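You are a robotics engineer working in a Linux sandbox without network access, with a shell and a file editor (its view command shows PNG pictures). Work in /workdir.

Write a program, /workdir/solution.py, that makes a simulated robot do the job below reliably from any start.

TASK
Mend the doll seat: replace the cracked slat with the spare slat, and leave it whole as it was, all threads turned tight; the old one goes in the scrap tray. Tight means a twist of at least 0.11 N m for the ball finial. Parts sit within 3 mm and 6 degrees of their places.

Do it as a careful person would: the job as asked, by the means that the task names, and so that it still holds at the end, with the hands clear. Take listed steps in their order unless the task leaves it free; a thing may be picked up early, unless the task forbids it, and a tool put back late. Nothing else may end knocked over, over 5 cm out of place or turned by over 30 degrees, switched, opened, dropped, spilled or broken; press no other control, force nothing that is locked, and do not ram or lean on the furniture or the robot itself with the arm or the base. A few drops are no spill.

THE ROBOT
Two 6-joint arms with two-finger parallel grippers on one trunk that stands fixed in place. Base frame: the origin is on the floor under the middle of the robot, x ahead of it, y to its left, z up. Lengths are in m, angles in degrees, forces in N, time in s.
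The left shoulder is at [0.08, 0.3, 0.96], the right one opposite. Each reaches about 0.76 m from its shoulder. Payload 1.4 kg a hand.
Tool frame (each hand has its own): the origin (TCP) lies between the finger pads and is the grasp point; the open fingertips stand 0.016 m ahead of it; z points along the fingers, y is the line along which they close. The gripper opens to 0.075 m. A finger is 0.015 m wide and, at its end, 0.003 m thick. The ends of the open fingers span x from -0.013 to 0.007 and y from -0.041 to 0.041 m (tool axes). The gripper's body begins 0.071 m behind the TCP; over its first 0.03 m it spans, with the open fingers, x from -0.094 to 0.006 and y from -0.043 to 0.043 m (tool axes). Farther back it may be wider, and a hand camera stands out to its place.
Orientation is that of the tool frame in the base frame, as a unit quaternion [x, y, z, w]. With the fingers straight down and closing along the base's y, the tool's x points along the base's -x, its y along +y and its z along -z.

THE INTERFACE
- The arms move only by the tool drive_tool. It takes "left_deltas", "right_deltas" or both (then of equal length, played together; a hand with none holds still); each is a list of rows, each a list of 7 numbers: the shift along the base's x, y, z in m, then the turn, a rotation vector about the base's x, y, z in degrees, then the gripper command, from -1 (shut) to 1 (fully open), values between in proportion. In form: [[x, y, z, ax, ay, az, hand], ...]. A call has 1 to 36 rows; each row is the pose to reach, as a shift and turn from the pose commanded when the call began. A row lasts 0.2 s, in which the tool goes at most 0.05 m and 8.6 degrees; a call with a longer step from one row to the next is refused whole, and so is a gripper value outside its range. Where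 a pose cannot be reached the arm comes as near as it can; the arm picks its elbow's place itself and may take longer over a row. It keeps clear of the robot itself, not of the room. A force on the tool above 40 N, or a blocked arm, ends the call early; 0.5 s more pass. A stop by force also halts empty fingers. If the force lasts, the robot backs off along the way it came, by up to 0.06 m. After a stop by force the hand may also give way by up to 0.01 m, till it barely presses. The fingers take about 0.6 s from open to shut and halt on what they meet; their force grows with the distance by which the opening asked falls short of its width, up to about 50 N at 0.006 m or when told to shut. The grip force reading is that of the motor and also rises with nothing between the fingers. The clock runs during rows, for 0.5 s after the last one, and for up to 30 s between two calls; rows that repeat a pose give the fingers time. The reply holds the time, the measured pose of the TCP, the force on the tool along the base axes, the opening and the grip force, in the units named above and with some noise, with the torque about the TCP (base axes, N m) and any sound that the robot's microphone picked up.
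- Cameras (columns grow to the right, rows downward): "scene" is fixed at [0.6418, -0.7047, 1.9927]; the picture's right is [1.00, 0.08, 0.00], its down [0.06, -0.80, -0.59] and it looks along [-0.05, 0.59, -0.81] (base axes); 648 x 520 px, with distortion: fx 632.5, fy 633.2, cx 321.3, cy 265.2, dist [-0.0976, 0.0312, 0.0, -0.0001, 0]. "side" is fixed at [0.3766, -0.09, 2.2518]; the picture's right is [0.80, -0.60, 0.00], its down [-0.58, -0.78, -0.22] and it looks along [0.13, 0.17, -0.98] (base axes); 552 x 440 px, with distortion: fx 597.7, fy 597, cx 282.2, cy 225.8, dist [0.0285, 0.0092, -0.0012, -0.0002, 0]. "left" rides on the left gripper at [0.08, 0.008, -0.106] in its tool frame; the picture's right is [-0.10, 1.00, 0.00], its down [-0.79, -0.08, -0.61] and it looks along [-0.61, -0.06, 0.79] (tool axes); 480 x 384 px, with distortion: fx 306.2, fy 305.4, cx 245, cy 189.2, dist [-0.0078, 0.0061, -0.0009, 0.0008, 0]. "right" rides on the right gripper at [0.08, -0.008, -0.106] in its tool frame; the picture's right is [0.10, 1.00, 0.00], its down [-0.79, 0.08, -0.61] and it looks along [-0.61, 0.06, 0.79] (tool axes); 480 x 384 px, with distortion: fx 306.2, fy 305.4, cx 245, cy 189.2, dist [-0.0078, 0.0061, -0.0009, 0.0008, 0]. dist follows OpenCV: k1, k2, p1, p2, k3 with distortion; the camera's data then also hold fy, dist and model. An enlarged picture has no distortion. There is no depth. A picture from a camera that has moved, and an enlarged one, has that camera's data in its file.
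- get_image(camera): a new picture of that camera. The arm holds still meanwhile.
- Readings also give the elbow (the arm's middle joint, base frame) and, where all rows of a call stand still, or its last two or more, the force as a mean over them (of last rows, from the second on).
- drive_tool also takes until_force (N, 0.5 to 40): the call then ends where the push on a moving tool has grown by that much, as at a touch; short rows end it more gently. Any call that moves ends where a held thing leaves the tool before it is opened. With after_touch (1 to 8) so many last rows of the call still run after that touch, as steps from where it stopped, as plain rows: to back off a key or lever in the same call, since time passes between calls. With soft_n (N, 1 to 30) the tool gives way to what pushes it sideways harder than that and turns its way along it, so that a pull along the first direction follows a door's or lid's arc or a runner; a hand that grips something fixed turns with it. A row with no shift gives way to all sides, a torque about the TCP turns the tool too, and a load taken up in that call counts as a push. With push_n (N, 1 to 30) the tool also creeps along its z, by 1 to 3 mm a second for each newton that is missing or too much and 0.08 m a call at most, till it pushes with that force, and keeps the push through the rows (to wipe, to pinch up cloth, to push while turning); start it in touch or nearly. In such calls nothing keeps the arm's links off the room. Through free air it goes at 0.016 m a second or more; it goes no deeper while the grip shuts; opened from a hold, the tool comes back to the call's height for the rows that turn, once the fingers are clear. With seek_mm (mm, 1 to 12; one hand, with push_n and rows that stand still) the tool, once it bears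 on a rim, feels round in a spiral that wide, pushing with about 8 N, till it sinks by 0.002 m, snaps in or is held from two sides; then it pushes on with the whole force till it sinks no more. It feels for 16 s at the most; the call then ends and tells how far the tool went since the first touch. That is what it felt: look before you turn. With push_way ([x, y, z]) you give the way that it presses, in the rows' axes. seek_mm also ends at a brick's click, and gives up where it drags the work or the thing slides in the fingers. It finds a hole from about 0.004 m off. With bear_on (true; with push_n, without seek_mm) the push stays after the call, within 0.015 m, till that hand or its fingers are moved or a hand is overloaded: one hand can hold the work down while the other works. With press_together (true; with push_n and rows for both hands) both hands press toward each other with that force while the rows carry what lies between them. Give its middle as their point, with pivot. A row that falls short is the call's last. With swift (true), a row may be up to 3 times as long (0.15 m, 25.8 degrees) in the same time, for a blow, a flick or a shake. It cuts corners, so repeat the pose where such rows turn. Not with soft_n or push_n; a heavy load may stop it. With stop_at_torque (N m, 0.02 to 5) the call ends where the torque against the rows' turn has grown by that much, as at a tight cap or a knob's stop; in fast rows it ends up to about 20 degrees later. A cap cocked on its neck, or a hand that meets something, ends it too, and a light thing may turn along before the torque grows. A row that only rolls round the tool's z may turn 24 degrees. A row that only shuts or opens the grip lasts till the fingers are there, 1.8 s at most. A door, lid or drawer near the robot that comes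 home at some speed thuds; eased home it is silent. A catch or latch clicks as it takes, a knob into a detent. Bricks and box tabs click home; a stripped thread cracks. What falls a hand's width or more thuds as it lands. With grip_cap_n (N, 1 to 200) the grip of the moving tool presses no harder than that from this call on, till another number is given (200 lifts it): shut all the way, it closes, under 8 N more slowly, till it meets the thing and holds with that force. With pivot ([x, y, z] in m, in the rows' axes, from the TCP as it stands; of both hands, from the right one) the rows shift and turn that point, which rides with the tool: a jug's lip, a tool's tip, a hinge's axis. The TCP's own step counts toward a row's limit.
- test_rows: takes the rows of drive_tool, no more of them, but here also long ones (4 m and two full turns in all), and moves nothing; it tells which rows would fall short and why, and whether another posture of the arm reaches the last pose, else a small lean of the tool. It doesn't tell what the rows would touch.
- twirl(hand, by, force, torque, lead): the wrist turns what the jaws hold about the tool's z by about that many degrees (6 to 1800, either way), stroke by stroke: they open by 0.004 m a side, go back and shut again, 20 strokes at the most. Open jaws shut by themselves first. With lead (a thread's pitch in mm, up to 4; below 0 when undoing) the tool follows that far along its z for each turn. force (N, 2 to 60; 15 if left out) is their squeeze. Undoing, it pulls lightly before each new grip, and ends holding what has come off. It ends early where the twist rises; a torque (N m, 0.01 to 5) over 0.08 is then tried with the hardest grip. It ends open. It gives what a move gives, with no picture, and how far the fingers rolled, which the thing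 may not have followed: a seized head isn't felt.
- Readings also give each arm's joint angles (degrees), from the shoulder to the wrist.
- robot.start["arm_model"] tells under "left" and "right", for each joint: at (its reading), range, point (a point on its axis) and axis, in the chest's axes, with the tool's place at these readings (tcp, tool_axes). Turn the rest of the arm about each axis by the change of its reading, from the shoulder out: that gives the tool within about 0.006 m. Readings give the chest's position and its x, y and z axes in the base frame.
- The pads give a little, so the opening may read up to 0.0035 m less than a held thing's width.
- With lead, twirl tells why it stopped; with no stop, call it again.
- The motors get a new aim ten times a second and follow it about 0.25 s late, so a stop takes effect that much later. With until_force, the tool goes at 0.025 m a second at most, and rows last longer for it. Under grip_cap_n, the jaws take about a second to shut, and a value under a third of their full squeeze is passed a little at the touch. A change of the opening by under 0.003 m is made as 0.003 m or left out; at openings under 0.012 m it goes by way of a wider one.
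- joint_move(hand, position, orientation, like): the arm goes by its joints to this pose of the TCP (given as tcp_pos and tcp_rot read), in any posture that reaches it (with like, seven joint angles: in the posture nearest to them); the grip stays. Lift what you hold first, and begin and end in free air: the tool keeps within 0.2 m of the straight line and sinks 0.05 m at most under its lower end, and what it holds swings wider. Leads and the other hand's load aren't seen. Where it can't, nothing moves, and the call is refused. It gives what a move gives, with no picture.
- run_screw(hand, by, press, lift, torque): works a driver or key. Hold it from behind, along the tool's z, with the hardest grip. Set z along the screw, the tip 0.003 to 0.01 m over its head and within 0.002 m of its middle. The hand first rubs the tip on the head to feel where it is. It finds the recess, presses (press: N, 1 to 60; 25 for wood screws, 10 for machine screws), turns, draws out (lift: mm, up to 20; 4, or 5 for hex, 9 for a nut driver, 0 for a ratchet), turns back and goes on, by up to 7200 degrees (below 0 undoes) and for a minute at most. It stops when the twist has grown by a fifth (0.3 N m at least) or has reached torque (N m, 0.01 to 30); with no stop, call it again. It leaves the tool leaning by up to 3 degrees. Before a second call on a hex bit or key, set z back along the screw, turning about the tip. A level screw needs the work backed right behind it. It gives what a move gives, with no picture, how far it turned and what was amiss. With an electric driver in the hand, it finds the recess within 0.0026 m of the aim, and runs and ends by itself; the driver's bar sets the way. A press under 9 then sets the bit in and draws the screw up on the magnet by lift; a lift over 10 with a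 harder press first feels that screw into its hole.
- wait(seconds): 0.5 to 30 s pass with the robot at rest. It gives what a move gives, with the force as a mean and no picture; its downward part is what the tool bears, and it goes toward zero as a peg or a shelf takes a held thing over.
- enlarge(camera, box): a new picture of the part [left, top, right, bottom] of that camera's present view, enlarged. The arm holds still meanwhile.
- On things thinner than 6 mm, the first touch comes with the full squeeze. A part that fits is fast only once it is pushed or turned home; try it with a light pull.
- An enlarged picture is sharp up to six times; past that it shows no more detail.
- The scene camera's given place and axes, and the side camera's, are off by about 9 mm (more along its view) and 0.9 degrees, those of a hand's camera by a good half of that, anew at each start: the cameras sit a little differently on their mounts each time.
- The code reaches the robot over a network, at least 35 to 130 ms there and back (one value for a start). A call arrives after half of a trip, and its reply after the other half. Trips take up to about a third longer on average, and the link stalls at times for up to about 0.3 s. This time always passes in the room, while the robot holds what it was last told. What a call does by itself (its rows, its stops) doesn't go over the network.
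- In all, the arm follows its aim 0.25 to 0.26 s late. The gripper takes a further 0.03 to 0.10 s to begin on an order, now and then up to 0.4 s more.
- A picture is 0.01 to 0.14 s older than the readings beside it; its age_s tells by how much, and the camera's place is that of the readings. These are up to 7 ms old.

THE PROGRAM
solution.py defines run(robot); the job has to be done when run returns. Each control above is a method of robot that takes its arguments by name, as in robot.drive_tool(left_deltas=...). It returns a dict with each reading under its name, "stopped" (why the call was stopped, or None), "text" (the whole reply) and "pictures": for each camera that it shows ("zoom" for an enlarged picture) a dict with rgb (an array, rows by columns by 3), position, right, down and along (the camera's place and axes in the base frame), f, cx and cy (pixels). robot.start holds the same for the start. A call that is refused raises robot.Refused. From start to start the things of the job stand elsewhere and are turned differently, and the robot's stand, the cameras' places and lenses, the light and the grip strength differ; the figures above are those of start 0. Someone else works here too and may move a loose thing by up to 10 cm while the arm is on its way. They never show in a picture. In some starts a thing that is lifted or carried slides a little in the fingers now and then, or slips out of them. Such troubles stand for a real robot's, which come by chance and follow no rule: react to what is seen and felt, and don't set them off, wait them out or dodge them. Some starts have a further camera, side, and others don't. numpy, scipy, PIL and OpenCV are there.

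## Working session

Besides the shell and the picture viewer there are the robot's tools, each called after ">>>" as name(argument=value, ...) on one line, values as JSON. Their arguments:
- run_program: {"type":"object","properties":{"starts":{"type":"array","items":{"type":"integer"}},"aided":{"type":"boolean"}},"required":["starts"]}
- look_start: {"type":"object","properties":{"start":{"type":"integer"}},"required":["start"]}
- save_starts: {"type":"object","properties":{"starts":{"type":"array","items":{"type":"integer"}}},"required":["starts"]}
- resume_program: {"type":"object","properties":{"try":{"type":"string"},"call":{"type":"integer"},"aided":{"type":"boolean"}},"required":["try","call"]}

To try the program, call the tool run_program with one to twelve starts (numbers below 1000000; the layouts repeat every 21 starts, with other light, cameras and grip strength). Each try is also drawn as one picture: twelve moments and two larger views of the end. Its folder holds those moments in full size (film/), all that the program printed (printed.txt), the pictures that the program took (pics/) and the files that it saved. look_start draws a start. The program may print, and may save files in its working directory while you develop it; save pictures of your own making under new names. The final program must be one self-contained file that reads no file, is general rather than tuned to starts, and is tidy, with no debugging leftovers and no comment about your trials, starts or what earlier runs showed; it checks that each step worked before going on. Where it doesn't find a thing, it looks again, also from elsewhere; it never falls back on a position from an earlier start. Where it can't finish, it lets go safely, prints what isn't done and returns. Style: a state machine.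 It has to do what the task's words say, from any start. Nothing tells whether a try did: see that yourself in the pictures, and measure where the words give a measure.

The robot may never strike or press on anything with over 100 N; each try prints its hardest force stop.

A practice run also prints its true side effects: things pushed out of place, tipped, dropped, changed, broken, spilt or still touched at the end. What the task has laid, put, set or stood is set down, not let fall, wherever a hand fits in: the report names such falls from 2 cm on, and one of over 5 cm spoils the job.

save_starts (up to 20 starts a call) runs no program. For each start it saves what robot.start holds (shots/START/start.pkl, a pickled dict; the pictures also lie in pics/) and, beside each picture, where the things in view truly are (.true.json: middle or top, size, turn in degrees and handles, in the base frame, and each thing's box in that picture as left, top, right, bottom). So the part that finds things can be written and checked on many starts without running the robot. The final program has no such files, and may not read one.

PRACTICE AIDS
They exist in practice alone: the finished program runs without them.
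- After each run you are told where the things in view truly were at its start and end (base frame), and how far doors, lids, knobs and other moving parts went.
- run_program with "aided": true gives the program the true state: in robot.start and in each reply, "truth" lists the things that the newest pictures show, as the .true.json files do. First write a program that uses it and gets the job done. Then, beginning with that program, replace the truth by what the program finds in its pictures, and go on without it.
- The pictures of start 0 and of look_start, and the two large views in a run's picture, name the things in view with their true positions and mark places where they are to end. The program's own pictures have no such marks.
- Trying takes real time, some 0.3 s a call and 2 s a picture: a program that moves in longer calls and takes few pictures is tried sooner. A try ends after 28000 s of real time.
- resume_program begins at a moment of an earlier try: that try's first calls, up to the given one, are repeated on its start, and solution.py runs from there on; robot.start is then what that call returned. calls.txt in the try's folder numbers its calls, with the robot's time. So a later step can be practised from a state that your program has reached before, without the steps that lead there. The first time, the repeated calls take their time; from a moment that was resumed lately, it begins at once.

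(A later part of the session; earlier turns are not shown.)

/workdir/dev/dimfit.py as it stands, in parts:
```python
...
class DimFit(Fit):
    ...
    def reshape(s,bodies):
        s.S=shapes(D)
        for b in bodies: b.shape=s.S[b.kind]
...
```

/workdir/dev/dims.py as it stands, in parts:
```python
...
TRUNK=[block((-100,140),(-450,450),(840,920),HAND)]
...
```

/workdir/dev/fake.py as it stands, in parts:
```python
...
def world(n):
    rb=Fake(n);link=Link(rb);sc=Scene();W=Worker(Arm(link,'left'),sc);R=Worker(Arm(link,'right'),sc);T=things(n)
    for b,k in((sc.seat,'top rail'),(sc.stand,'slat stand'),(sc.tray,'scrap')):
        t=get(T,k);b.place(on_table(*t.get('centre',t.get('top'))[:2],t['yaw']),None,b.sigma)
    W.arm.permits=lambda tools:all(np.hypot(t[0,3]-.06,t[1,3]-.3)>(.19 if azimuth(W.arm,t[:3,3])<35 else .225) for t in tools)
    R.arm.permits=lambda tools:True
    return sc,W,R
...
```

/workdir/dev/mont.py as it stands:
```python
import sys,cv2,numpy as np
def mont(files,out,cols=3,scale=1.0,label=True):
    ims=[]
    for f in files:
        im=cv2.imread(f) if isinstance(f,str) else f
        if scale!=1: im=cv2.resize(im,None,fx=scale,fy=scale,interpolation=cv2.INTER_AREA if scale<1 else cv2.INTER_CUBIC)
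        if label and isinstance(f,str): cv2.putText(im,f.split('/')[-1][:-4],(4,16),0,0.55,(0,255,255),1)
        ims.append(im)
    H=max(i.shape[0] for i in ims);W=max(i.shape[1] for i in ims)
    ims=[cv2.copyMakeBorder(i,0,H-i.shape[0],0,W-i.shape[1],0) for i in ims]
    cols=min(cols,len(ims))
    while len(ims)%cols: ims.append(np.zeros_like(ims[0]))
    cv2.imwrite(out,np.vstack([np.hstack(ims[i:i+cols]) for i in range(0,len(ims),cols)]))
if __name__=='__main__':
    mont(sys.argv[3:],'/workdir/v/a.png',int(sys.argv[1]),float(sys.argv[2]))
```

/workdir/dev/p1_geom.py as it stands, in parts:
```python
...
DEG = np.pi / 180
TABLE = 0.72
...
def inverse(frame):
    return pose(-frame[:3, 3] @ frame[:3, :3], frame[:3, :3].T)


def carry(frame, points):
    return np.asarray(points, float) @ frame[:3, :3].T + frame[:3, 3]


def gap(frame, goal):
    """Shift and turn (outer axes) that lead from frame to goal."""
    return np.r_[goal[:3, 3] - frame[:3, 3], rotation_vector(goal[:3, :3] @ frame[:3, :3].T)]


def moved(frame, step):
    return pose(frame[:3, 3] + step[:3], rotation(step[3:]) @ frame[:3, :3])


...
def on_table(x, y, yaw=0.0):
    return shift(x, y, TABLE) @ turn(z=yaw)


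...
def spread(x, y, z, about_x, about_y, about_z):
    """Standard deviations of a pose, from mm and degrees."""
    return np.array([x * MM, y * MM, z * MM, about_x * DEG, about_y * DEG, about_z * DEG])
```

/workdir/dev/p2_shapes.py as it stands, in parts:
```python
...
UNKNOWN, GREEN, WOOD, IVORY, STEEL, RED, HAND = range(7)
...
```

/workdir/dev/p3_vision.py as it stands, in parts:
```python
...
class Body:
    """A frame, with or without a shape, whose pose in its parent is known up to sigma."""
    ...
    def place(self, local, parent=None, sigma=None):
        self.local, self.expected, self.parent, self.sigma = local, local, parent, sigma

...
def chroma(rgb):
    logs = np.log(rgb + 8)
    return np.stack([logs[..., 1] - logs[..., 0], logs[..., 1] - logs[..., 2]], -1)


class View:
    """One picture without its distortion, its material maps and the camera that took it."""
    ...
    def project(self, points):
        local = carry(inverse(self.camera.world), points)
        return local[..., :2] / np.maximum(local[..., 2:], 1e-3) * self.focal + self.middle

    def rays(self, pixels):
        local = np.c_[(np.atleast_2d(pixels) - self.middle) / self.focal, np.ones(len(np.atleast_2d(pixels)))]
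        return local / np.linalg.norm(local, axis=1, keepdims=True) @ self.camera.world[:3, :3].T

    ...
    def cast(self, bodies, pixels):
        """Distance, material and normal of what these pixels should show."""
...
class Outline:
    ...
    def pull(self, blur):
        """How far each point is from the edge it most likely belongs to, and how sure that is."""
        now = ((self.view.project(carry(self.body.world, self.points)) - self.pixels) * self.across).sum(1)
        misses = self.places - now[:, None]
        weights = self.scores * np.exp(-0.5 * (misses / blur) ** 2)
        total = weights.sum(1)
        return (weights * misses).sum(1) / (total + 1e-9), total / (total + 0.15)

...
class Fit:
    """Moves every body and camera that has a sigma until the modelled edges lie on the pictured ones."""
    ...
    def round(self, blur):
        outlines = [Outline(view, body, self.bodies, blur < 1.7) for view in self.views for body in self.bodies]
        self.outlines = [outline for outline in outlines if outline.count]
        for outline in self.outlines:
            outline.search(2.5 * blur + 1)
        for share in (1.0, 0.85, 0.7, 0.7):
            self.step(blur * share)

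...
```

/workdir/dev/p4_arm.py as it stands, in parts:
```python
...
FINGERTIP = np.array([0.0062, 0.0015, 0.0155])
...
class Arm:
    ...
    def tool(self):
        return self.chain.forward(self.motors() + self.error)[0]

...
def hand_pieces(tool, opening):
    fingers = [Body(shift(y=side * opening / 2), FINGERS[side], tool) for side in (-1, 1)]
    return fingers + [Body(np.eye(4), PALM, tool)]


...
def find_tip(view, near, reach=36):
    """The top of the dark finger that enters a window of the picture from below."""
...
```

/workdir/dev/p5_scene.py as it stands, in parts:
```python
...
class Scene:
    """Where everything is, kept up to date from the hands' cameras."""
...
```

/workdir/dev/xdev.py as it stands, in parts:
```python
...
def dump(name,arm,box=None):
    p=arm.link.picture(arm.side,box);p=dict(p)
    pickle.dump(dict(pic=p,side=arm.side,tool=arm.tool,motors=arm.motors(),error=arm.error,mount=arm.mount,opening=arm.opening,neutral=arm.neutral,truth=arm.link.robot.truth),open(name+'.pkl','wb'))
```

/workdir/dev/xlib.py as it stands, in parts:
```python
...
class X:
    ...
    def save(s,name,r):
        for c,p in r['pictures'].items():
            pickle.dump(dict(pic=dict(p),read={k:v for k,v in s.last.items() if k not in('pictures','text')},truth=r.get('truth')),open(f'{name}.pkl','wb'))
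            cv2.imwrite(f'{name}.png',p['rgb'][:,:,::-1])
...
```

>>> run_program(starts=[0,1,2,3,4,5,6,7,9,10,11,12], aided=true)

```text
start 0: the program ran to its end; ended at 76 s after 55 calls; force stops 0; side effects: none; picture: runs/018_start0/film.png
truly, at the start (base frame, m): doll seat frame middle [0.509, 0.222, 0.815], turned 30.0 degrees; spare slat middle [0.203, 0.344, 0.746], turned -63.0 degrees; back slat middle [0.479, 0.273, 0.835], turned 30.0 degrees; back slat middle [0.479, 0.273, 0.869], turned 30.0 degrees; top rail middle [0.479, 0.273, 0.903], turned 30.0 degrees; ball finial middle [0.417, 0.237, 0.916], turned 30.0 degrees; ball finial middle [0.542, 0.309, 0.916], turned 30.0 degrees; cracked slat middle [0.479, 0.273, 0.801], turned 30.0 degrees; scrap top [0.683, -0.094, 0.724], turned -41.0 degrees; slat stand middle [0.23, 0.358, 0.73], turned -63.0 degrees; scrap tray middle [0.683, -0.094, 0.737], turned -41.0 degrees
truly, at the end (base frame, m): doll seat frame middle [0.509, 0.223, 0.815], turned 30.0 degrees; spare slat middle [0.203, 0.344, 0.746], turned -63.0 degrees; back slat middle [0.479, 0.273, 0.835], turned 30.0 degrees; back slat middle [0.479, 0.273, 0.869], turned 30.0 degrees; top rail middle [0.479, 0.273, 0.903], turned 30.0 degrees; ball finial middle [0.417, 0.237, 0.916], turned 30.0 degrees; ball finial middle [0.541, 0.31, 0.916], turned 30.0 degrees; cracked slat middle [0.479, 0.273, 0.801], turned 30.0 degrees; scrap top [0.683, -0.094, 0.724], turned -41.0 degrees; slat stand middle [0.23, 0.358, 0.73], turned -63.0 degrees

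start 1: the program crashed; ended at 50 s after 37 calls; force stops 0; side effects: none; picture: runs/018_start1/film.png
truly, at the start (base frame, m): doll seat frame middle [0.433, 0.063, 0.815], turned -55.0 degrees; spare slat middle [0.231, 0.272, 0.746], turned -38.0 degrees; back slat middle [0.481, 0.097, 0.835], turned -55.0 degrees; back slat middle [0.481, 0.097, 0.869], turned -55.0 degrees; top rail middle [0.481, 0.097, 0.903], turned -55.0 degrees; ball finial middle [0.44, 0.156, 0.916], turned -55.0 degrees; ball finial middle [0.523, 0.038, 0.916], turned -55.0 degrees; cracked slat middle [0.481, 0.097, 0.801], turned -55.0 degrees; scrap top [0.652, -0.16, 0.724], turned -47.0 degrees; slat stand middle [0.249, 0.296, 0.73], turned -38.0 degrees; scrap tray middle [0.652, -0.16, 0.737], turned -47.0 degrees
truly, at the end (base frame, m): doll seat frame middle [0.433, 0.063, 0.815], turned -55.0 degrees; spare slat middle [0.231, 0.272, 0.746], turned -38.0 degrees; back slat middle [0.481, 0.097, 0.835], turned -55.0 degrees; back slat middle [0.481, 0.097, 0.869], turned -55.0 degrees; top rail middle [0.481, 0.097, 0.903], turned -55.0 degrees; ball finial middle [0.44, 0.156, 0.916], turned -55.0 degrees; ball finial middle [0.523, 0.038, 0.916], turned -55.0 degrees; cracked slat middle [0.481, 0.097, 0.801], turned -55.0 degrees; scrap top [0.652, -0.16, 0.724], turned -47.0 degrees; slat stand middle [0.249, 0.296, 0.73], turned -38.0 degrees; scrap tray middle [0.652, -0.16, 0.737], turned -47.0 degrees
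Traceback (most recent call last):
  File "solution.py", line 1241, in run
    W.travel(G(a,.03))
    ~~~~~~~~^^^^^^^^^^
  File "solution.py", line 921, in travel
    path += list(np.linspace(path[-1], over, count + 1)[1:]) + arm.plan([goal], 0.12, over)
                                                               ~~~~~~~~^^^^^^^^^^^^^^^^^^^^
  File "solution.py", line 663, in plan
    raise Trouble(f"the {self.side} arm cannot reach {moved(frame, step * part)[:3, 3].round(3)}")
<run_path>.Trouble: the left arm cannot reach [0.52 0.04 0.95]

start 2: the program crashed; ended at 49 s after 37 calls; force stops 0; side effects: none; picture: runs/018_start2/film.png
truly, at the start (base frame, m): doll seat frame middle [0.501, 0.189, 0.815], turned -7.0 degrees; spare slat middle [0.256, 0.422, 0.746], turned -53.0 degrees; back slat middle [0.508, 0.248, 0.835], turned -7.0 degrees; back slat middle [0.508, 0.248, 0.869], turned -7.0 degrees; top rail middle [0.508, 0.248, 0.903], turned -7.0 degrees; ball finial middle [0.437, 0.257, 0.916], turned -7.0 degrees; ball finial middle [0.579, 0.239, 0.916], turned -7.0 degrees; cracked slat middle [0.508, 0.248, 0.801], turned -7.0 degrees; scrap top [0.688, -0.031, 0.724], turned -38.0 degrees; slat stand middle [0.28, 0.44, 0.73], turned -53.0 degrees; scrap tray middle [0.688, -0.031, 0.737], turned -38.0 degrees
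truly, at the end (base frame, m): doll seat frame middle [0.501, 0.189, 0.815], turned -7.0 degrees; spare slat middle [0.256, 0.422, 0.746], turned -53.0 degrees; back slat middle [0.508, 0.248, 0.835], turned -7.0 degrees; back slat middle [0.508, 0.248, 0.869], turned -7.0 degrees; top rail middle [0.508, 0.248, 0.903], turned -7.0 degrees; ball finial middle [0.437, 0.257, 0.916], turned -7.0 degrees; ball finial middle [0.579, 0.239, 0.916], turned -7.0 degrees; cracked slat middle [0.508, 0.248, 0.801], turned -7.0 degrees; scrap top [0.688, -0.031, 0.724], turned -38.0 degrees; slat stand middle [0.28, 0.44, 0.73], turned -53.0 degrees; scrap tray middle [0.688, -0.031, 0.737], turned -38.0 degrees
Traceback (most recent call last):
  File "solution.py", line 1241, in run
    W.travel(G(a,.03))
    ~~~~~~~~^^^^^^^^^^
  File "solution.py", line 921, in travel
    path += list(np.linspace(path[-1], over, count + 1)[1:]) + arm.plan([goal], 0.12, over)
                                                               ~~~~~~~~^^^^^^^^^^^^^^^^^^^^
  File "solution.py", line 663, in plan
    raise Trouble(f"the {self.side} arm cannot reach {moved(frame, step * part)[:3, 3].round(3)}")
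<run_path>.Trouble: the left arm cannot reach [0.58 0.24 0.95]

start 3: the program ran to its end; ended at 75 s after 54 calls; force stops 0; side effects: none; picture: runs/018_start3/film.png
truly, at the start (base frame, m): doll seat frame middle [0.446, 0.089, 0.815], turned -19.0 degrees; spare slat middle [0.291, 0.289, 0.746], turned -40.0 degrees; back slat middle [0.465, 0.145, 0.835], turned -19.0 degrees; back slat middle [0.465, 0.145, 0.869], turned -19.0 degrees; top rail middle [0.465, 0.145, 0.903], turned -19.0 degrees; ball finial middle [0.396, 0.168, 0.916], turned -19.0 degrees; ball finial middle [0.533, 0.122, 0.916], turned -19.0 degrees; cracked slat middle [0.465, 0.145, 0.801], turned -19.0 degrees; scrap top [0.737, -0.176, 0.724], turned -66.0 degrees; slat stand middle [0.311, 0.312, 0.73], turned -40.0 degrees; scrap tray middle [0.737, -0.176, 0.737], turned -66.0 degrees
truly, at the end (base frame, m): doll seat frame middle [0.446, 0.089, 0.815], turned -19.0 degrees; spare slat middle [0.291, 0.289, 0.746], turned -40.0 degrees; back slat middle [0.464, 0.145, 0.835], turned -19.0 degrees; back slat middle [0.464, 0.145, 0.869], turned -19.0 degrees; top rail middle [0.464, 0.145, 0.903], turned -19.0 degrees; ball finial middle [0.396, 0.168, 0.916], turned -19.0 degrees; ball finial middle [0.533, 0.122, 0.916], turned -19.0 degrees; cracked slat middle [0.464, 0.145, 0.801], turned -19.0 degrees; scrap top [0.737, -0.176, 0.724], turned -66.0 degrees; slat stand middle [0.311, 0.312, 0.73], turned -40.0 degrees

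start 4: the program ran to its end; ended at 74 s after 53 calls; force stops 0; side effects: none; picture: runs/018_start4/film.png
truly, at the start (base frame, m): doll seat frame middle [0.444, 0.078, 0.815], turned 2.0 degrees; spare slat middle [0.199, 0.287, 0.746], turned -37.0 degrees; back slat middle [0.442, 0.137, 0.835], turned 2.0 degrees; back slat middle [0.442, 0.137, 0.869], turned 2.0 degrees; top rail middle [0.442, 0.137, 0.903], turned 2.0 degrees; ball finial middle [0.37, 0.134, 0.916], turned 2.0 degrees; ball finial middle [0.514, 0.14, 0.916], turned 2.0 degrees; cracked slat middle [0.442, 0.137, 0.801], turned 2.0 degrees; scrap top [0.636, -0.122, 0.724], turned -56.0 degrees; slat stand middle [0.216, 0.311, 0.73], turned -37.0 degrees; scrap tray middle [0.636, -0.122, 0.737], turned -56.0 degrees
truly, at the end (base frame, m): doll seat frame middle [0.444, 0.079, 0.815], turned 3.0 degrees; spare slat middle [0.199, 0.287, 0.746], turned -37.0 degrees; back slat middle [0.441, 0.138, 0.835], turned 3.0 degrees; back slat middle [0.441, 0.138, 0.869], turned 3.0 degrees; top rail middle [0.441, 0.138, 0.903], turned 3.0 degrees; ball finial middle [0.369, 0.134, 0.916], turned 3.0 degrees; ball finial middle [0.513, 0.142, 0.916], turned 3.0 degrees; cracked slat middle [0.441, 0.138, 0.801], turned 3.0 degrees; scrap top [0.636, -0.122, 0.724], turned -56.0 degrees; slat stand middle [0.216, 0.311, 0.73], turned -37.0 degrees; scrap tray middle [0.636, -0.122, 0.737], turned -56.0 degrees

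start 5: the program ran to its end; ended at 76 s after 55 calls; force stops 0; side effects: none; picture: runs/018_start5/film.png
truly, at the start (base frame, m): doll seat frame middle [0.385, 0.087, 0.815], turned -16.0 degrees; spare slat middle [0.209, 0.315, 0.746], turned -54.0 degrees; back slat middle [0.401, 0.144, 0.835], turned -16.0 degrees; back slat middle [0.401, 0.144, 0.869], turned -16.0 degrees; top rail middle [0.401, 0.144, 0.903], turned -16.0 degrees; ball finial middle [0.332, 0.164, 0.916], turned -16.0 degrees; ball finial middle [0.471, 0.124, 0.916], turned -16.0 degrees; cracked slat middle [0.401, 0.144, 0.801], turned -16.0 degrees; scrap top [0.601, -0.091, 0.724], turned -34.0 degrees; slat stand middle [0.233, 0.332, 0.73], turned -54.0 degrees; scrap tray middle [0.601, -0.091, 0.737], turned -34.0 degrees
truly, at the end (base frame, m): doll seat frame middle [0.385, 0.087, 0.815], turned -16.0 degrees; spare slat middle [0.209, 0.315, 0.746], turned -54.0 degrees; back slat middle [0.401, 0.144, 0.835], turned -16.0 degrees; back slat middle [0.401, 0.144, 0.869], turned -16.0 degrees; top rail middle [0.401, 0.144, 0.903], turned -16.0 degrees; ball finial middle [0.332, 0.164, 0.916], turned -16.0 degrees; ball finial middle [0.471, 0.124, 0.916], turned -16.0 degrees; cracked slat middle [0.401, 0.144, 0.801], turned -16.0 degrees; scrap top [0.601, -0.091, 0.724], turned -34.0 degrees; slat stand middle [0.233, 0.332, 0.73], turned -54.0 degrees; scrap tray middle [0.601, -0.091, 0.737], turned -34.0 degrees

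start 6: the program ran to its end; ended at 78 s after 55 calls; force stops 0; side effects: none; picture: runs/018_start6/film.png
truly, at the start (base frame, m): doll seat frame middle [0.484, 0.177, 0.815], turned 4.0 degrees; spare slat middle [0.235, 0.44, 0.746], turned -61.0 degrees; back slat middle [0.48, 0.236, 0.835], turned 4.0 degrees; back slat middle [0.48, 0.236, 0.869], turned 4.0 degrees; top rail middle [0.48, 0.236, 0.903], turned 4.0 degrees; ball finial middle [0.408, 0.231, 0.916], turned 4.0 degrees; ball finial middle [0.552, 0.241, 0.916], turned 4.0 degrees; cracked slat middle [0.48, 0.236, 0.801], turned 4.0 degrees; scrap top [0.676, -0.037, 0.724], turned -77.0 degrees; slat stand middle [0.262, 0.455, 0.73], turned -61.0 degrees; scrap tray middle [0.676, -0.037, 0.737], turned -77.0 degrees
truly, at the end (base frame, m): doll seat frame middle [0.483, 0.177, 0.815], turned 4.0 degrees; spare slat middle [0.235, 0.44, 0.746], turned -61.0 degrees; back slat middle [0.479, 0.236, 0.835], turned 4.0 degrees; back slat middle [0.478, 0.236, 0.869], turned 4.0 degrees; top rail middle [0.479, 0.236, 0.903], turned 4.0 degrees; ball finial middle [0.407, 0.23, 0.916], turned 4.0 degrees; ball finial middle [0.55, 0.242, 0.916], turned 4.0 degrees; cracked slat middle [0.479, 0.236, 0.801], turned 4.0 degrees; scrap top [0.676, -0.037, 0.724], turned -77.0 degrees; slat stand middle [0.262, 0.455, 0.73], turned -61.0 degrees

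start 7: the program ran to its end; ended at 73 s after 55 calls; force stops 0; side effects: none; picture: runs/018_start7/film.png
truly, at the start (base frame, m): doll seat frame middle [0.445, 0.078, 0.815], turned -17.0 degrees; spare slat middle [0.194, 0.344, 0.746], turned -53.0 degrees; back slat middle [0.463, 0.134, 0.835], turned -17.0 degrees; back slat middle [0.463, 0.134, 0.869], turned -17.0 degrees; top rail middle [0.463, 0.134, 0.903], turned -17.0 degrees; ball finial middle [0.394, 0.156, 0.916], turned -17.0 degrees; ball finial middle [0.532, 0.113, 0.916], turned -17.0 degrees; cracked slat middle [0.463, 0.134, 0.801], turned -17.0 degrees; scrap top [0.646, -0.096, 0.724], turned -84.0 degrees; slat stand middle [0.218, 0.362, 0.73], turned -53.0 degrees; scrap tray middle [0.646, -0.096, 0.737], turned -84.0 degrees
truly, at the end (base frame, m): doll seat frame middle [0.446, 0.078, 0.815], turned -17.0 degrees; spare slat middle [0.194, 0.344, 0.746], turned -53.0 degrees; back slat middle [0.463, 0.134, 0.835], turned -17.0 degrees; back slat middle [0.463, 0.134, 0.869], turned -17.0 degrees; top rail middle [0.463, 0.134, 0.903], turned -17.0 degrees; ball finial middle [0.394, 0.156, 0.916], turned -17.0 degrees; ball finial middle [0.532, 0.113, 0.916], turned -17.0 degrees; cracked slat middle [0.463, 0.134, 0.801], turned -17.0 degrees; scrap top [0.646, -0.096, 0.724], turned -84.0 degrees; slat stand middle [0.218, 0.362, 0.73], turned -53.0 degrees; scrap tray middle [0.646, -0.096, 0.737], turned -84.0 degrees

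start 9: the program ran to its end; ended at 73 s after 54 calls; force stops 0; side effects: none; picture: runs/018_start9/film.png
truly, at the start (base frame, m): doll seat frame middle [0.404, 0.051, 0.815], turned -10.0 degrees; spare slat middle [0.196, 0.278, 0.746], turned -32.0 degrees; back slat middle [0.414, 0.109, 0.835], turned -10.0 degrees; back slat middle [0.414, 0.109, 0.869], turned -10.0 degrees; top rail middle [0.414, 0.109, 0.903], turned -10.0 degrees; ball finial middle [0.343, 0.121, 0.916], turned -10.0 degrees; ball finial middle [0.485, 0.096, 0.916], turned -10.0 degrees; cracked slat middle [0.414, 0.109, 0.801], turned -10.0 degrees; scrap top [0.622, -0.154, 0.724], turned -61.0 degrees; slat stand middle [0.212, 0.304, 0.73], turned -32.0 degrees; scrap tray middle [0.622, -0.154, 0.737], turned -61.0 degrees
truly, at the end (base frame, m): doll seat frame middle [0.404, 0.051, 0.815], turned -10.0 degrees; spare slat middle [0.196, 0.278, 0.746], turned -32.0 degrees; back slat middle [0.414, 0.109, 0.835], turned -10.0 degrees; back slat middle [0.414, 0.109, 0.869], turned -10.0 degrees; top rail middle [0.414, 0.109, 0.903], turned -10.0 degrees; ball finial middle [0.343, 0.121, 0.916], turned -10.0 degrees; ball finial middle [0.485, 0.096, 0.916], turned -10.0 degrees; cracked slat middle [0.414, 0.109, 0.801], turned -10.0 degrees; scrap top [0.622, -0.154, 0.724], turned -61.0 degrees; slat stand middle [0.212, 0.304, 0.73], turned -32.0 degrees; scrap tray middle [0.622, -0.154, 0.737], turned -61.0 degrees

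start 10: the program ran to its end; ended at 78 s after 55 calls; force stops 0; side effects: none; picture: runs/018_start10/film.png
truly, at the start (base frame, m): doll seat frame middle [0.393, 0.081, 0.815], turned -80.0 degrees; spare slat middle [0.201, 0.386, 0.746], turned -48.0 degrees; back slat middle [0.451, 0.091, 0.835], turned -80.0 degrees; back slat middle [0.451, 0.091, 0.869], turned -80.0 degrees; top rail middle [0.451, 0.091, 0.903], turned -80.0 degrees; ball finial middle [0.438, 0.162, 0.916], turned -80.0 degrees; ball finial middle [0.464, 0.021, 0.916], turned -80.0 degrees; cracked slat middle [0.451, 0.091, 0.801], turned -80.0 degrees; scrap top [0.671, -0.062, 0.724], turned -37.0 degrees; slat stand middle [0.224, 0.406, 0.73], turned -48.0 degrees; scrap tray middle [0.671, -0.062, 0.737], turned -37.0 degrees
truly, at the end (base frame, m): doll seat frame middle [0.388, 0.079, 0.815], turned -83.0 degrees; spare slat middle [0.201, 0.386, 0.746], turned -48.0 degrees; back slat middle [0.447, 0.087, 0.835], turned -83.0 degrees; back slat middle [0.447, 0.087, 0.869], turned -83.0 degrees; top rail middle [0.447, 0.086, 0.903], turned -83.0 degrees; ball finial middle [0.438, 0.158, 0.916], turned -83.0 degrees; ball finial middle [0.456, 0.015, 0.916], turned -83.0 degrees; cracked slat middle [0.447, 0.086, 0.801], turned -83.0 degrees; scrap top [0.671, -0.062, 0.724], turned -37.0 degrees; slat stand middle [0.224, 0.406, 0.73], turned -48.0 degrees

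start 11: the program ran to its end; ended at 72 s after 55 calls; force stops 0; side effects: none; picture: runs/018_start11/film.png
truly, at the start (base frame, m): doll seat frame middle [0.436, 0.141, 0.815], turned -60.0 degrees; spare slat middle [0.209, 0.38, 0.746], turned -54.0 degrees; back slat middle [0.487, 0.171, 0.835], turned -60.0 degrees; back slat middle [0.487, 0.171, 0.869], turned -60.0 degrees; top rail middle [0.487, 0.171, 0.903], turned -60.0 degrees; ball finial middle [0.451, 0.233, 0.916], turned -60.0 degrees; ball finial middle [0.524, 0.109, 0.916], turned -60.0 degrees; cracked slat middle [0.487, 0.171, 0.801], turned -60.0 degrees; scrap top [0.664, -0.035, 0.724], turned -7.0 degrees; slat stand middle [0.233, 0.398, 0.73], turned -54.0 degrees; scrap tray middle [0.664, -0.035, 0.737], turned -7.0 degrees
truly, at the end (base frame, m): doll seat frame middle [0.436, 0.141, 0.815], turned -60.0 degrees; spare slat middle [0.209, 0.38, 0.746], turned -54.0 degrees; back slat middle [0.487, 0.171, 0.835], turned -60.0 degrees; back slat middle [0.487, 0.171, 0.869], turned -60.0 degrees; top rail middle [0.487, 0.171, 0.903], turned -60.0 degrees; ball finial middle [0.451, 0.233, 0.916], turned -60.0 degrees; ball finial middle [0.524, 0.109, 0.916], turned -60.0 degrees; cracked slat middle [0.487, 0.171, 0.801], turned -60.0 degrees; scrap top [0.664, -0.035, 0.724], turned -7.0 degrees; slat stand middle [0.233, 0.398, 0.73], turned -54.0 degrees

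start 12: the program crashed; ended at 48 s after 37 calls; force stops 0; side effects: none; picture: runs/018_start12/film.png
truly, at the start (base frame, m): doll seat frame middle [0.456, 0.121, 0.815], turned -70.0 degrees; spare slat middle [0.311, 0.411, 0.746], turned -58.0 degrees; back slat middle [0.512, 0.141, 0.835], turned -70.0 degrees; back slat middle [0.512, 0.141, 0.869], turned -70.0 degrees; top rail middle [0.512, 0.141, 0.903], turned -70.0 degrees; ball finial middle [0.487, 0.209, 0.916], turned -70.0 degrees; ball finial middle [0.537, 0.073, 0.916], turned -70.0 degrees; cracked slat middle [0.512, 0.141, 0.801], turned -70.0 degrees; scrap top [0.715, 0.013, 0.724], turned -45.0 degrees; slat stand middle [0.336, 0.427, 0.73], turned -58.0 degrees
truly, at the end (base frame, m): doll seat frame middle [0.455, 0.12, 0.815], turned -70.0 degrees; spare slat middle [0.311, 0.411, 0.746], turned -58.0 degrees; back slat middle [0.51, 0.14, 0.835], turned -70.0 degrees; back slat middle [0.51, 0.14, 0.869], turned -70.0 degrees; top rail middle [0.51, 0.14, 0.903], turned -70.0 degrees; ball finial middle [0.485, 0.208, 0.916], turned -70.0 degrees; ball finial middle [0.535, 0.073, 0.916], turned -70.0 degrees; cracked slat middle [0.51, 0.14, 0.801], turned -70.0 degrees; scrap top [0.715, 0.013, 0.724], turned -45.0 degrees; slat stand middle [0.336, 0.427, 0.73], turned -58.0 degrees; scrap tray middle [0.715, 0.013, 0.737], turned -45.0 degrees
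Traceback (most recent call last):
  File "solution.py", line 1241, in run
    W.travel(G(a,.03))
    ~~~~~~~~^^^^^^^^^^
  File "solution.py", line 921, in travel
    path += list(np.linspace(path[-1], over, count + 1)[1:]) + arm.plan([goal], 0.12, over)
                                                               ~~~~~~~~^^^^^^^^^^^^^^^^^^^^
  File "solution.py", line 663, in plan
    raise Trouble(f"the {self.side} arm cannot reach {moved(frame, step * part)[:3, 3].round(3)}")
<run_path>.Trouble: the left arm cannot reach [0.53 0.08 0.95]
```

```bash
cd /workdir/dev; cat > ds.py <<'E'
import sys,pickle,glob,os,time
for f in 'p1_geom p2_shapes dims p3_vision p4_arm p5_scene p6_work dbg'.split(): exec(open(f'/workdir/dev/{f}.py').read())
from mont import mont
np.set_printoptions(precision=2,suppress=True,linewidth=200)
def mmdeg(e): return np.r_[e[:3]*1e3,e[3:]/DEG].round(2)
def note(*a): pass
def show(*a): pass
def load(s,name,run='018'):
    d=f'/workdir/runs/{run}_start{s}/';D_=pickle.load(open(d+name+'.pkl','rb'));st=pickle.load(open(d+'start.pkl','rb'))
    sc=Scene();T={t['name']:t for t in st['truth']};T.update({t['name']:t for t in D_['truth']})
    for b,n in((sc.seat,'top rail'),(sc.stand,'slat stand'),(sc.tray,'scrap')):
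        t=T[n];b.place(on_table(*t.get('centre',t.get('top'))[:2],t['yaw']),None,b.sigma)
    return sc,D_
def mkview(D_,tool,mount=None):
    return View(D_['pic'],Body(D_['mount'] if mount is None else mount,parent=tool),D_['neutral'],hand_pieces(tool,D_['opening'])+[Body(np.eye(4),TRUNK)])
STARTS=[0,1,2,3,4,5,6,7,9,10,11,12]
E
cat ../runs/018_start*/log.txt | grep -v look | tr '\n' ' '; python3 - <<'E'
from ds import *
ims=[]
for s in(0,5,10,12):
    for n in 's0 s1 s2 s3 s4 r0 r1'.split(): ims.append(load(s,n)[1]['pic']['rgb'][...,::-1].copy())
mont(ims,'/workdir/v/a.png',7,.55)
E
```

```text
True [  85.15    8.03 -110.63] True [  85.34    8.1  -110.73] True [ 76.21  -6.36 -99.21] True [ 76.35  -6.36 -99.24] False [  78.57    6.75 -105.5 ] True [  81.35   12.79 -109.91] False [  79.68   -7.74 -106.47] False [  79.68   -7.74 -106.47] True [  82.85    2.13 -102.07] True [  82.82    2.2  -102.15] True [  79.81   -3.57 -105.63] False [  79.81   -3.57 -105.63] True [ 78.7    8.96 -99.08] True [  79.15   11.8  -106.72] False [  79.11   -8.03 -106.75] False [  79.11   -8.03 -106.75] True [  70.59    7.33 -100.07] False [  70.59    7.33 -100.07] False [  79.18   -8.18 -106.21] True [  80.37   -6.61 -113.44] True [  87.13   12.64 -114.44] True [  85.28   13.51 -117.43] False [  79.74   -8.05 -106.82] False [  79.74   -8.05 -106.82] True [ 74.63   6.66 -98.9 ] True [ 74.93   6.83 -99.22] True [  75.38   -6.35 -111.09] True [  75.38   -6.16 -111.31] False [  79.63    6.42 -105.36] True [  89.86    7.11 -109.12] False [  79.62   -7.52 -106.27] True [  83.38   -5.44 -100.49]    REPLY 52 left hand out of reach, approached as far as the arm can row 33 (row 33: the arm would meet the robot's body; short by 0.009 m and 0.0 degrees) the left arm was stopped: row 33 (row 33: the arm would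 meet the robot's body; short by 0.009 m and 0.0 degrees) True [  75.42    1.15 -100.17] False [  75.42    1.15 -100.17] True [  78.67   -3.85 -103.03] True [  78.65   -3.87 -103.01] True [  81.08    4.56 -101.36] True [  77.82    5.93 -105.56] True [ 72.31  -8.75 -97.44] True [ 63.24  -3.89 -86.45] False [  80.32    9.13 -105.49] False [  80.32    9.13 -105.49] False [  79.22   -7.7  -106.91] True [  77.59   -6.4  -105.27] False [  78.18    6.87 -105.14] True [  81.33   11.86 -109.14] True [  77.39   -4.73 -108.47] False [  77.39   -4.73 -108.47] 
```

View /workdir/v/a.png

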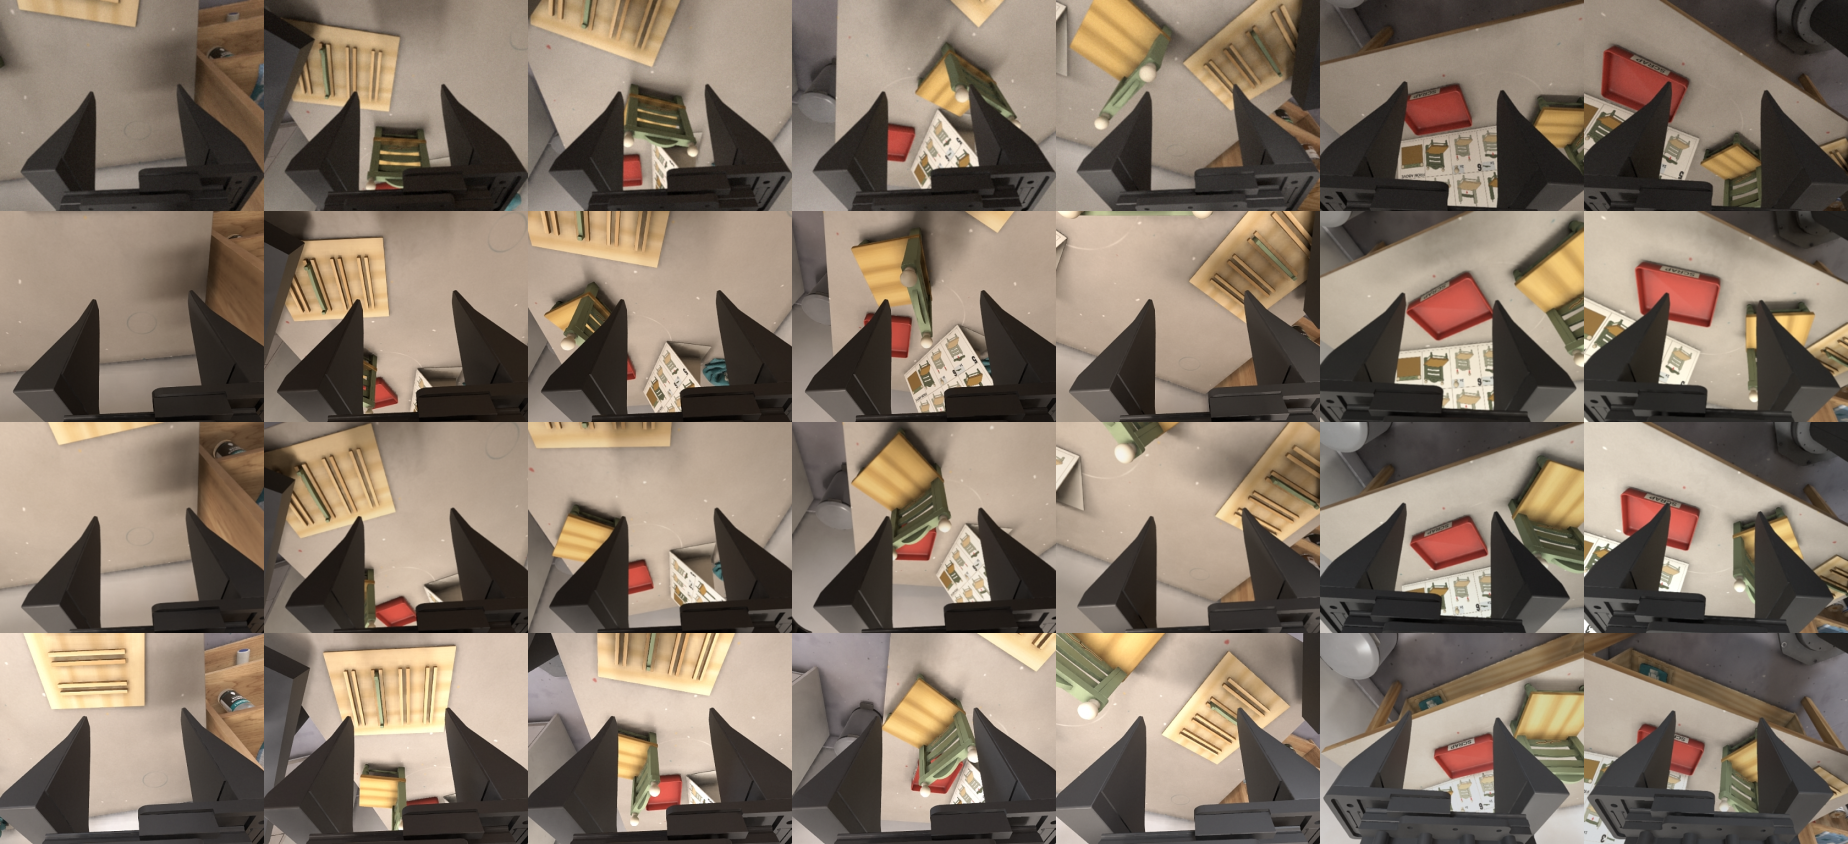

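```bash
cd /workdir/dev; cat > t7.py <<'E'
from ds import *
def cal(s,names,mode):
    Ds=[load(s,n)[1] for n in names];tool=Body(np.eye(4));m=Ds[0]['mount'].copy();sg=1 if Ds[0]['side']=='left' else -1;m[:3,3]=.0797,.0079*sg,-.106
    vs=[mkview(d,tool,m) for d in Ds];v=vs[0];st=np.sort([x.rgb.max(2) for x in vs],0);v.rgb=st[mode][...,None]
    half=np.mean([d['opening'] for d in Ds])/2+FINGERTIP[1];rays=[];px=[]
    for side in(-1,1):
        tip=find_tip(v,v.project(np.array([FINGERTIP[0],side*half,FINGERTIP[2]])))
        if tip is None: return None,v,m
        rays.append(v.rays(tip)[0]);px.append(tip)
    r=np.linalg.lstsq(np.c_[-rays[0],rays[1]],[0,2*half,0],rcond=None)[0]
    m[:3,3]=FINGERTIP*[1,0,1]-(r[0]*rays[0]+r[1]*rays[1])/2
    return m[:3,3]*1e3,v,m
M={}
for s in STARTS:
    L='s0 s1 s2 s3 s4'.split();a,v,m=cal(s,L,-1);b,_,m2=cal(s,L,-2);c,_,m3=cal(s,['r0','r1'],-1);print(s,a,b,cal(s,L[:3],-1)[0],c);M[s]=m,m3
pickle.dump(M,open('mounts.pkl','wb'))
E
python3 t7.py
cat > t8.py <<'E'
from ds import *
M=pickle.load(open('mounts.pkl','rb'));REF={};rng=np.random.default_rng(0)
for s in STARTS:
  for n in 's1 s3 r1 f00 f01 f02 f10 f11 f12 t0'.split():
    if not os.path.exists(f'../runs/018_start{s}/{n}.pkl'): continue
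    best=None
    for k in range(3):
        sc,d=load(s,n);tool=Body(d['tool'],sigma=spread(6,6,6,2,2,2));v=mkview(d,tool,M[s][d['side']=='right'])
        for b in sc.things: b.sigma=None
        sc.seat.sigma=spread(1,1,.1,.1,.1,.5);sc.stand.sigma=spread(.5,.5,.1,.1,.1,.3);sc.tray.sigma=spread(1,1,.1,.1,.1,.5)
        if k: tool.local=tool.local@moved(np.eye(4),rng.normal(size=6)*spread(4,4,4,1,1,1))
        f=Fit([v],sc.things,(16,10,24)[k]);sco=sum(o.pull(1.)[1].sum() for o in f.outlines)/sum(o.count for o in f.outlines)
        if best is None or sco>best[0]: best=sco,tool.world,[b.local for b in sc.things],gap(d['tool'],tool.world)
    REF[s,n]=best
  print(s,[f'{n}:{REF[s,n][0]:.2f}' for (k,n) in REF if k==s],mmdeg(REF[s,'s3'][3]))
pickle.dump(REF,open('ref.pkl','wb'))
E
time python3 t8.py
```

```text
0 [  85.23    7.95 -110.64] [  85.2     7.99 -110.6 ] [  85.19    7.96 -110.58] [ 76.27  -6.35 -99.2 ]
1 [  81.36   12.79 -109.93] [  81.38   12.82 -109.96] [  81.34   12.8  -109.88] [  83.02  -10.98 -108.62]
2 [  86.99   12.61 -114.34] [  87.14   12.63 -114.46] [  87.     12.63 -114.35] [ 67.9    1.04 -89.03]
3 [ 74.67   6.83 -99.1 ] [ 74.81   6.8  -99.22] [ 74.68   6.84 -99.12] [  75.56   -6.24 -111.53]
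4 [  89.79    7.11 -109.13] [  89.81    7.1  -109.15] [  89.85    7.07 -109.2 ] [  83.28   -5.43 -100.44]
5 [  75.61    1.18 -100.29] [  75.52    1.22 -100.14] [  75.55    1.2  -100.2 ] [  78.64   -3.87 -102.98]
6 [  81.      4.52 -101.22] [  81.01    4.52 -101.23] [  80.95    4.51 -101.25] [ 72.18  -8.71 -97.42]
7 [  74.16    1.89 -101.05] [  74.19    1.94 -101.11] [  74.22    1.93 -101.16] [  77.47   -6.37 -105.16]
9 [  81.04   11.95 -108.78] [  81.2    11.81 -109.03] [  81.29   11.85 -109.18] [  77.2    -4.67 -108.47]
10 [  82.76    2.15 -102.04] [  82.71    2.16 -102.07] [  82.73    2.13 -102.  ] [  79.72   -3.56 -105.7 ]
11 [ 78.71   8.99 -99.2 ] [ 78.59   9.01 -99.01] [ 78.64   8.96 -98.98] [  80.96    0.05 -104.56]
12 [  70.59    7.3  -100.07] [  70.56    7.31 -100.01] [  70.62    7.3  -100.  ] [  80.23   -6.59 -113.31]
0 ['s1:0.43', 's3:0.54', 'r1:0.57', 'f00:0.54', 'f01:0.47', 'f02:0.63', 'f10:0.42', 'f11:0.56', 'f12:0.77', 't0:0.67'] [0.19 5.82 0.71 3.39 0.26 1.02]
1 ['s1:0.63', 's3:0.64', 'r1:0.68', 'f00:0.56', 'f01:0.62', 'f02:0.71'] [ 0.95  5.1   1.1   2.4  -0.16 -1.26]
2 ['s1:0.59', 's3:0.79', 'r1:0.58', 'f00:0.56', 'f01:0.70', 'f02:0.76'] [-1.98  6.56 -0.23  0.01  1.43 -3.27]
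3 ['s1:0.59', 's3:0.71', 'r1:0.61', 'f00:0.56', 'f01:0.71', 'f02:0.74', 'f10:0.62', 'f11:0.66', 'f12:0.82', 't0:0.62'] [ 0.69 -1.77  2.01  0.27 -2.28  0.33]
4 ['s1:0.60', 's3:0.63', 'r1:0.61', 'f00:0.57', 'f01:0.52', 'f02:0.73', 'f10:0.52', 'f11:0.58', 'f12:0.79'] [ 1.87  7.15 -0.13  2.89  2.72 -0.05]
5 ['s1:0.52', 's3:0.59', 'r1:0.63', 'f00:0.50', 'f01:0.66', 'f02:0.65', 'f10:0.37', 'f11:0.71', 'f12:0.67', 't0:0.71'] [-2.29  2.67  1.35 -0.83  0.12 -0.27]
6 ['s1:0.54', 's3:0.72', 'r1:0.62', 'f00:0.53', 'f01:0.67', 'f02:0.75', 'f10:0.54', 'f11:0.56', 'f12:0.82', 't0:0.72'] [-0.99  7.71  0.39  2.38  3.6   0.63]
7 ['s1:0.37', 's3:0.73', 'r1:0.66', 'f00:0.52', 'f01:0.69', 'f02:0.73', 'f10:0.52', 'f11:0.45', 'f12:0.75', 't0:0.39'] [-1.15 -1.32  2.31  2.18 -3.91  2.16]
9 ['s1:0.66', 's3:0.71', 'r1:0.64', 'f00:0.73', 'f01:0.68', 'f02:0.75', 'f10:0.71', 'f11:0.75', 'f12:0.75', 't0:0.28'] [-1.29  1.59  1.28 -0.75  0.32  0.08]
10 ['s1:0.49', 's3:0.54', 'r1:0.62', 'f00:0.50', 'f01:0.54', 'f02:0.69', 'f10:0.58', 'f11:0.67', 'f12:0.65', 't0:0.41'] [-0.62 -6.69  2.6  -0.71 -6.03 -3.99]
11 ['s1:0.59', 's3:0.66', 'r1:0.69', 'f00:0.58', 'f01:0.67', 'f02:0.76', 'f10:0.72', 'f11:0.66', 'f12:0.80', 't0:0.54'] [-4.43 -0.22  2.51 -1.69 -1.13  4.7 ]
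12 ['s1:0.64', 's3:0.63', 'r1:0.65', 'f00:0.65', 'f01:0.72', 'f02:0.70'] [-1.05  5.73 -0.58  3.16  0.53 -5.54]
real	1m30.821s
user	1m31.055s
sys	0m0.478s
```

```bash
cd /workdir/dev; cat > t9.py <<'E'
from ds import *
M=pickle.load(open('mounts.pkl','rb'));REF=pickle.load(open('ref.pkl','rb'));S=[]
g=np.stack(np.meshgrid(np.arange(0,480,2),np.arange(0,384,2)),-1)
for (s,n),(sco,T,loc,_) in REF.items():
    if sco<.5: continue
    sc,d=load(s,n);tool=Body(T)
    if n[0]!='r': d['neutral']=load(s,'f00')[1]['neutral'] if load(s,'f00')[1]['neutral'] is not None else None
    v=mkview(d,tool,M[s][n[0]=='r'])
    for b,l in zip(sc.things,loc): b.local=l
    px=g.reshape(-1,2);reach,mat,nor=v.cast(sc.things,px);r2=v.cast([sc.stand],px)[0]
    mat=mat.copy();mat[(mat==WOOD)&(r2==reach)]=7
    rays=v.rays(px);eye=v.camera.world[:3,3];P=eye+rays*((TABLE-eye[2])/np.minimum(rays[:,2:],-.05));q=carry(inverse(sc.seat.world),P);q2=carry(inverse(sc.stand.world),P)
    near=(np.hypot(q[:,0],q[:,1]+.04)<.15)|((np.abs(q2[:,0]-.02)<.14)&(q2[:,1]>-.1)&(q2[:,1]<.3))
    mat[(mat==0)&~near]=9;mat=mat.reshape(g.shape[:2]).astype(np.uint8);k=np.ones((5,5),np.uint8);ok=cv2.erode(mat,k)==cv2.dilate(mat,k)
    sm=cv2.GaussianBlur(v.rgb,(0,0),.9);c=(chroma(sm)-v.neutral)[::2,::2];G=sm[::2,::2,1]
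    S.append(np.c_[mat[ok],c[ok],G[ok],np.full(ok.sum(),s),np.full(ok.sum(),n[0]=='r')][::2])
S=np.concatenate(S);np.save('col.npy',S)
E
python3 t9.py; cat > t10.py <<'E'
import numpy as np,cv2
from mont import mont
S=np.load('col.npy');S=S[S[:,5]==0];ims=[]
C={0:(160,160,160),1:(0,255,0),2:(0,160,255),7:(255,255,0),5:(0,0,255),3:(255,0,255)}
for lo,hi in((0,35),(35,55),(55,90),(90,150),(150,215),(215,256)):
    im=np.zeros((500,600,3))
    for m,c in C.items():
        Q=S[(S[:,0]==m)&(S[:,3]>=lo)&(S[:,3]<hi)]
        if len(Q)<30: continue
        H=np.histogram2d(Q[:,2],Q[:,1],(250,300),((-.25,1.0),(-.5,.25)))[0];H=np.log1p(H)/np.log1p(H.max())
        im+=cv2.resize(H[::-1],(600,500),interpolation=0)[...,None]*c
    im=im.clip(0,255).astype(np.uint8)
    for a in np.arange(-.5,.26,.1): x=int((a+.5)*800);cv2.line(im,(x,0),(x,500),(70,70,70));cv2.putText(im,f'{a:.1f}',(x,495),0,.4,(255,255,255))
    for b in np.arange(-.2,1,.2): y=int((1-b)*400);cv2.line(im,(0,y),(600,y),(70,70,70));cv2.putText(im,f'{b:.1f}',(0,y),0,.4,(255,255,255))
    cv2.putText(im,f'G {lo}-{hi}',(450,20),0,.6,(255,255,255));ims.append(im)
mont(ims,'/workdir/v/a.png',3)
E
python3 t10.py
```

```text
(no output)
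```

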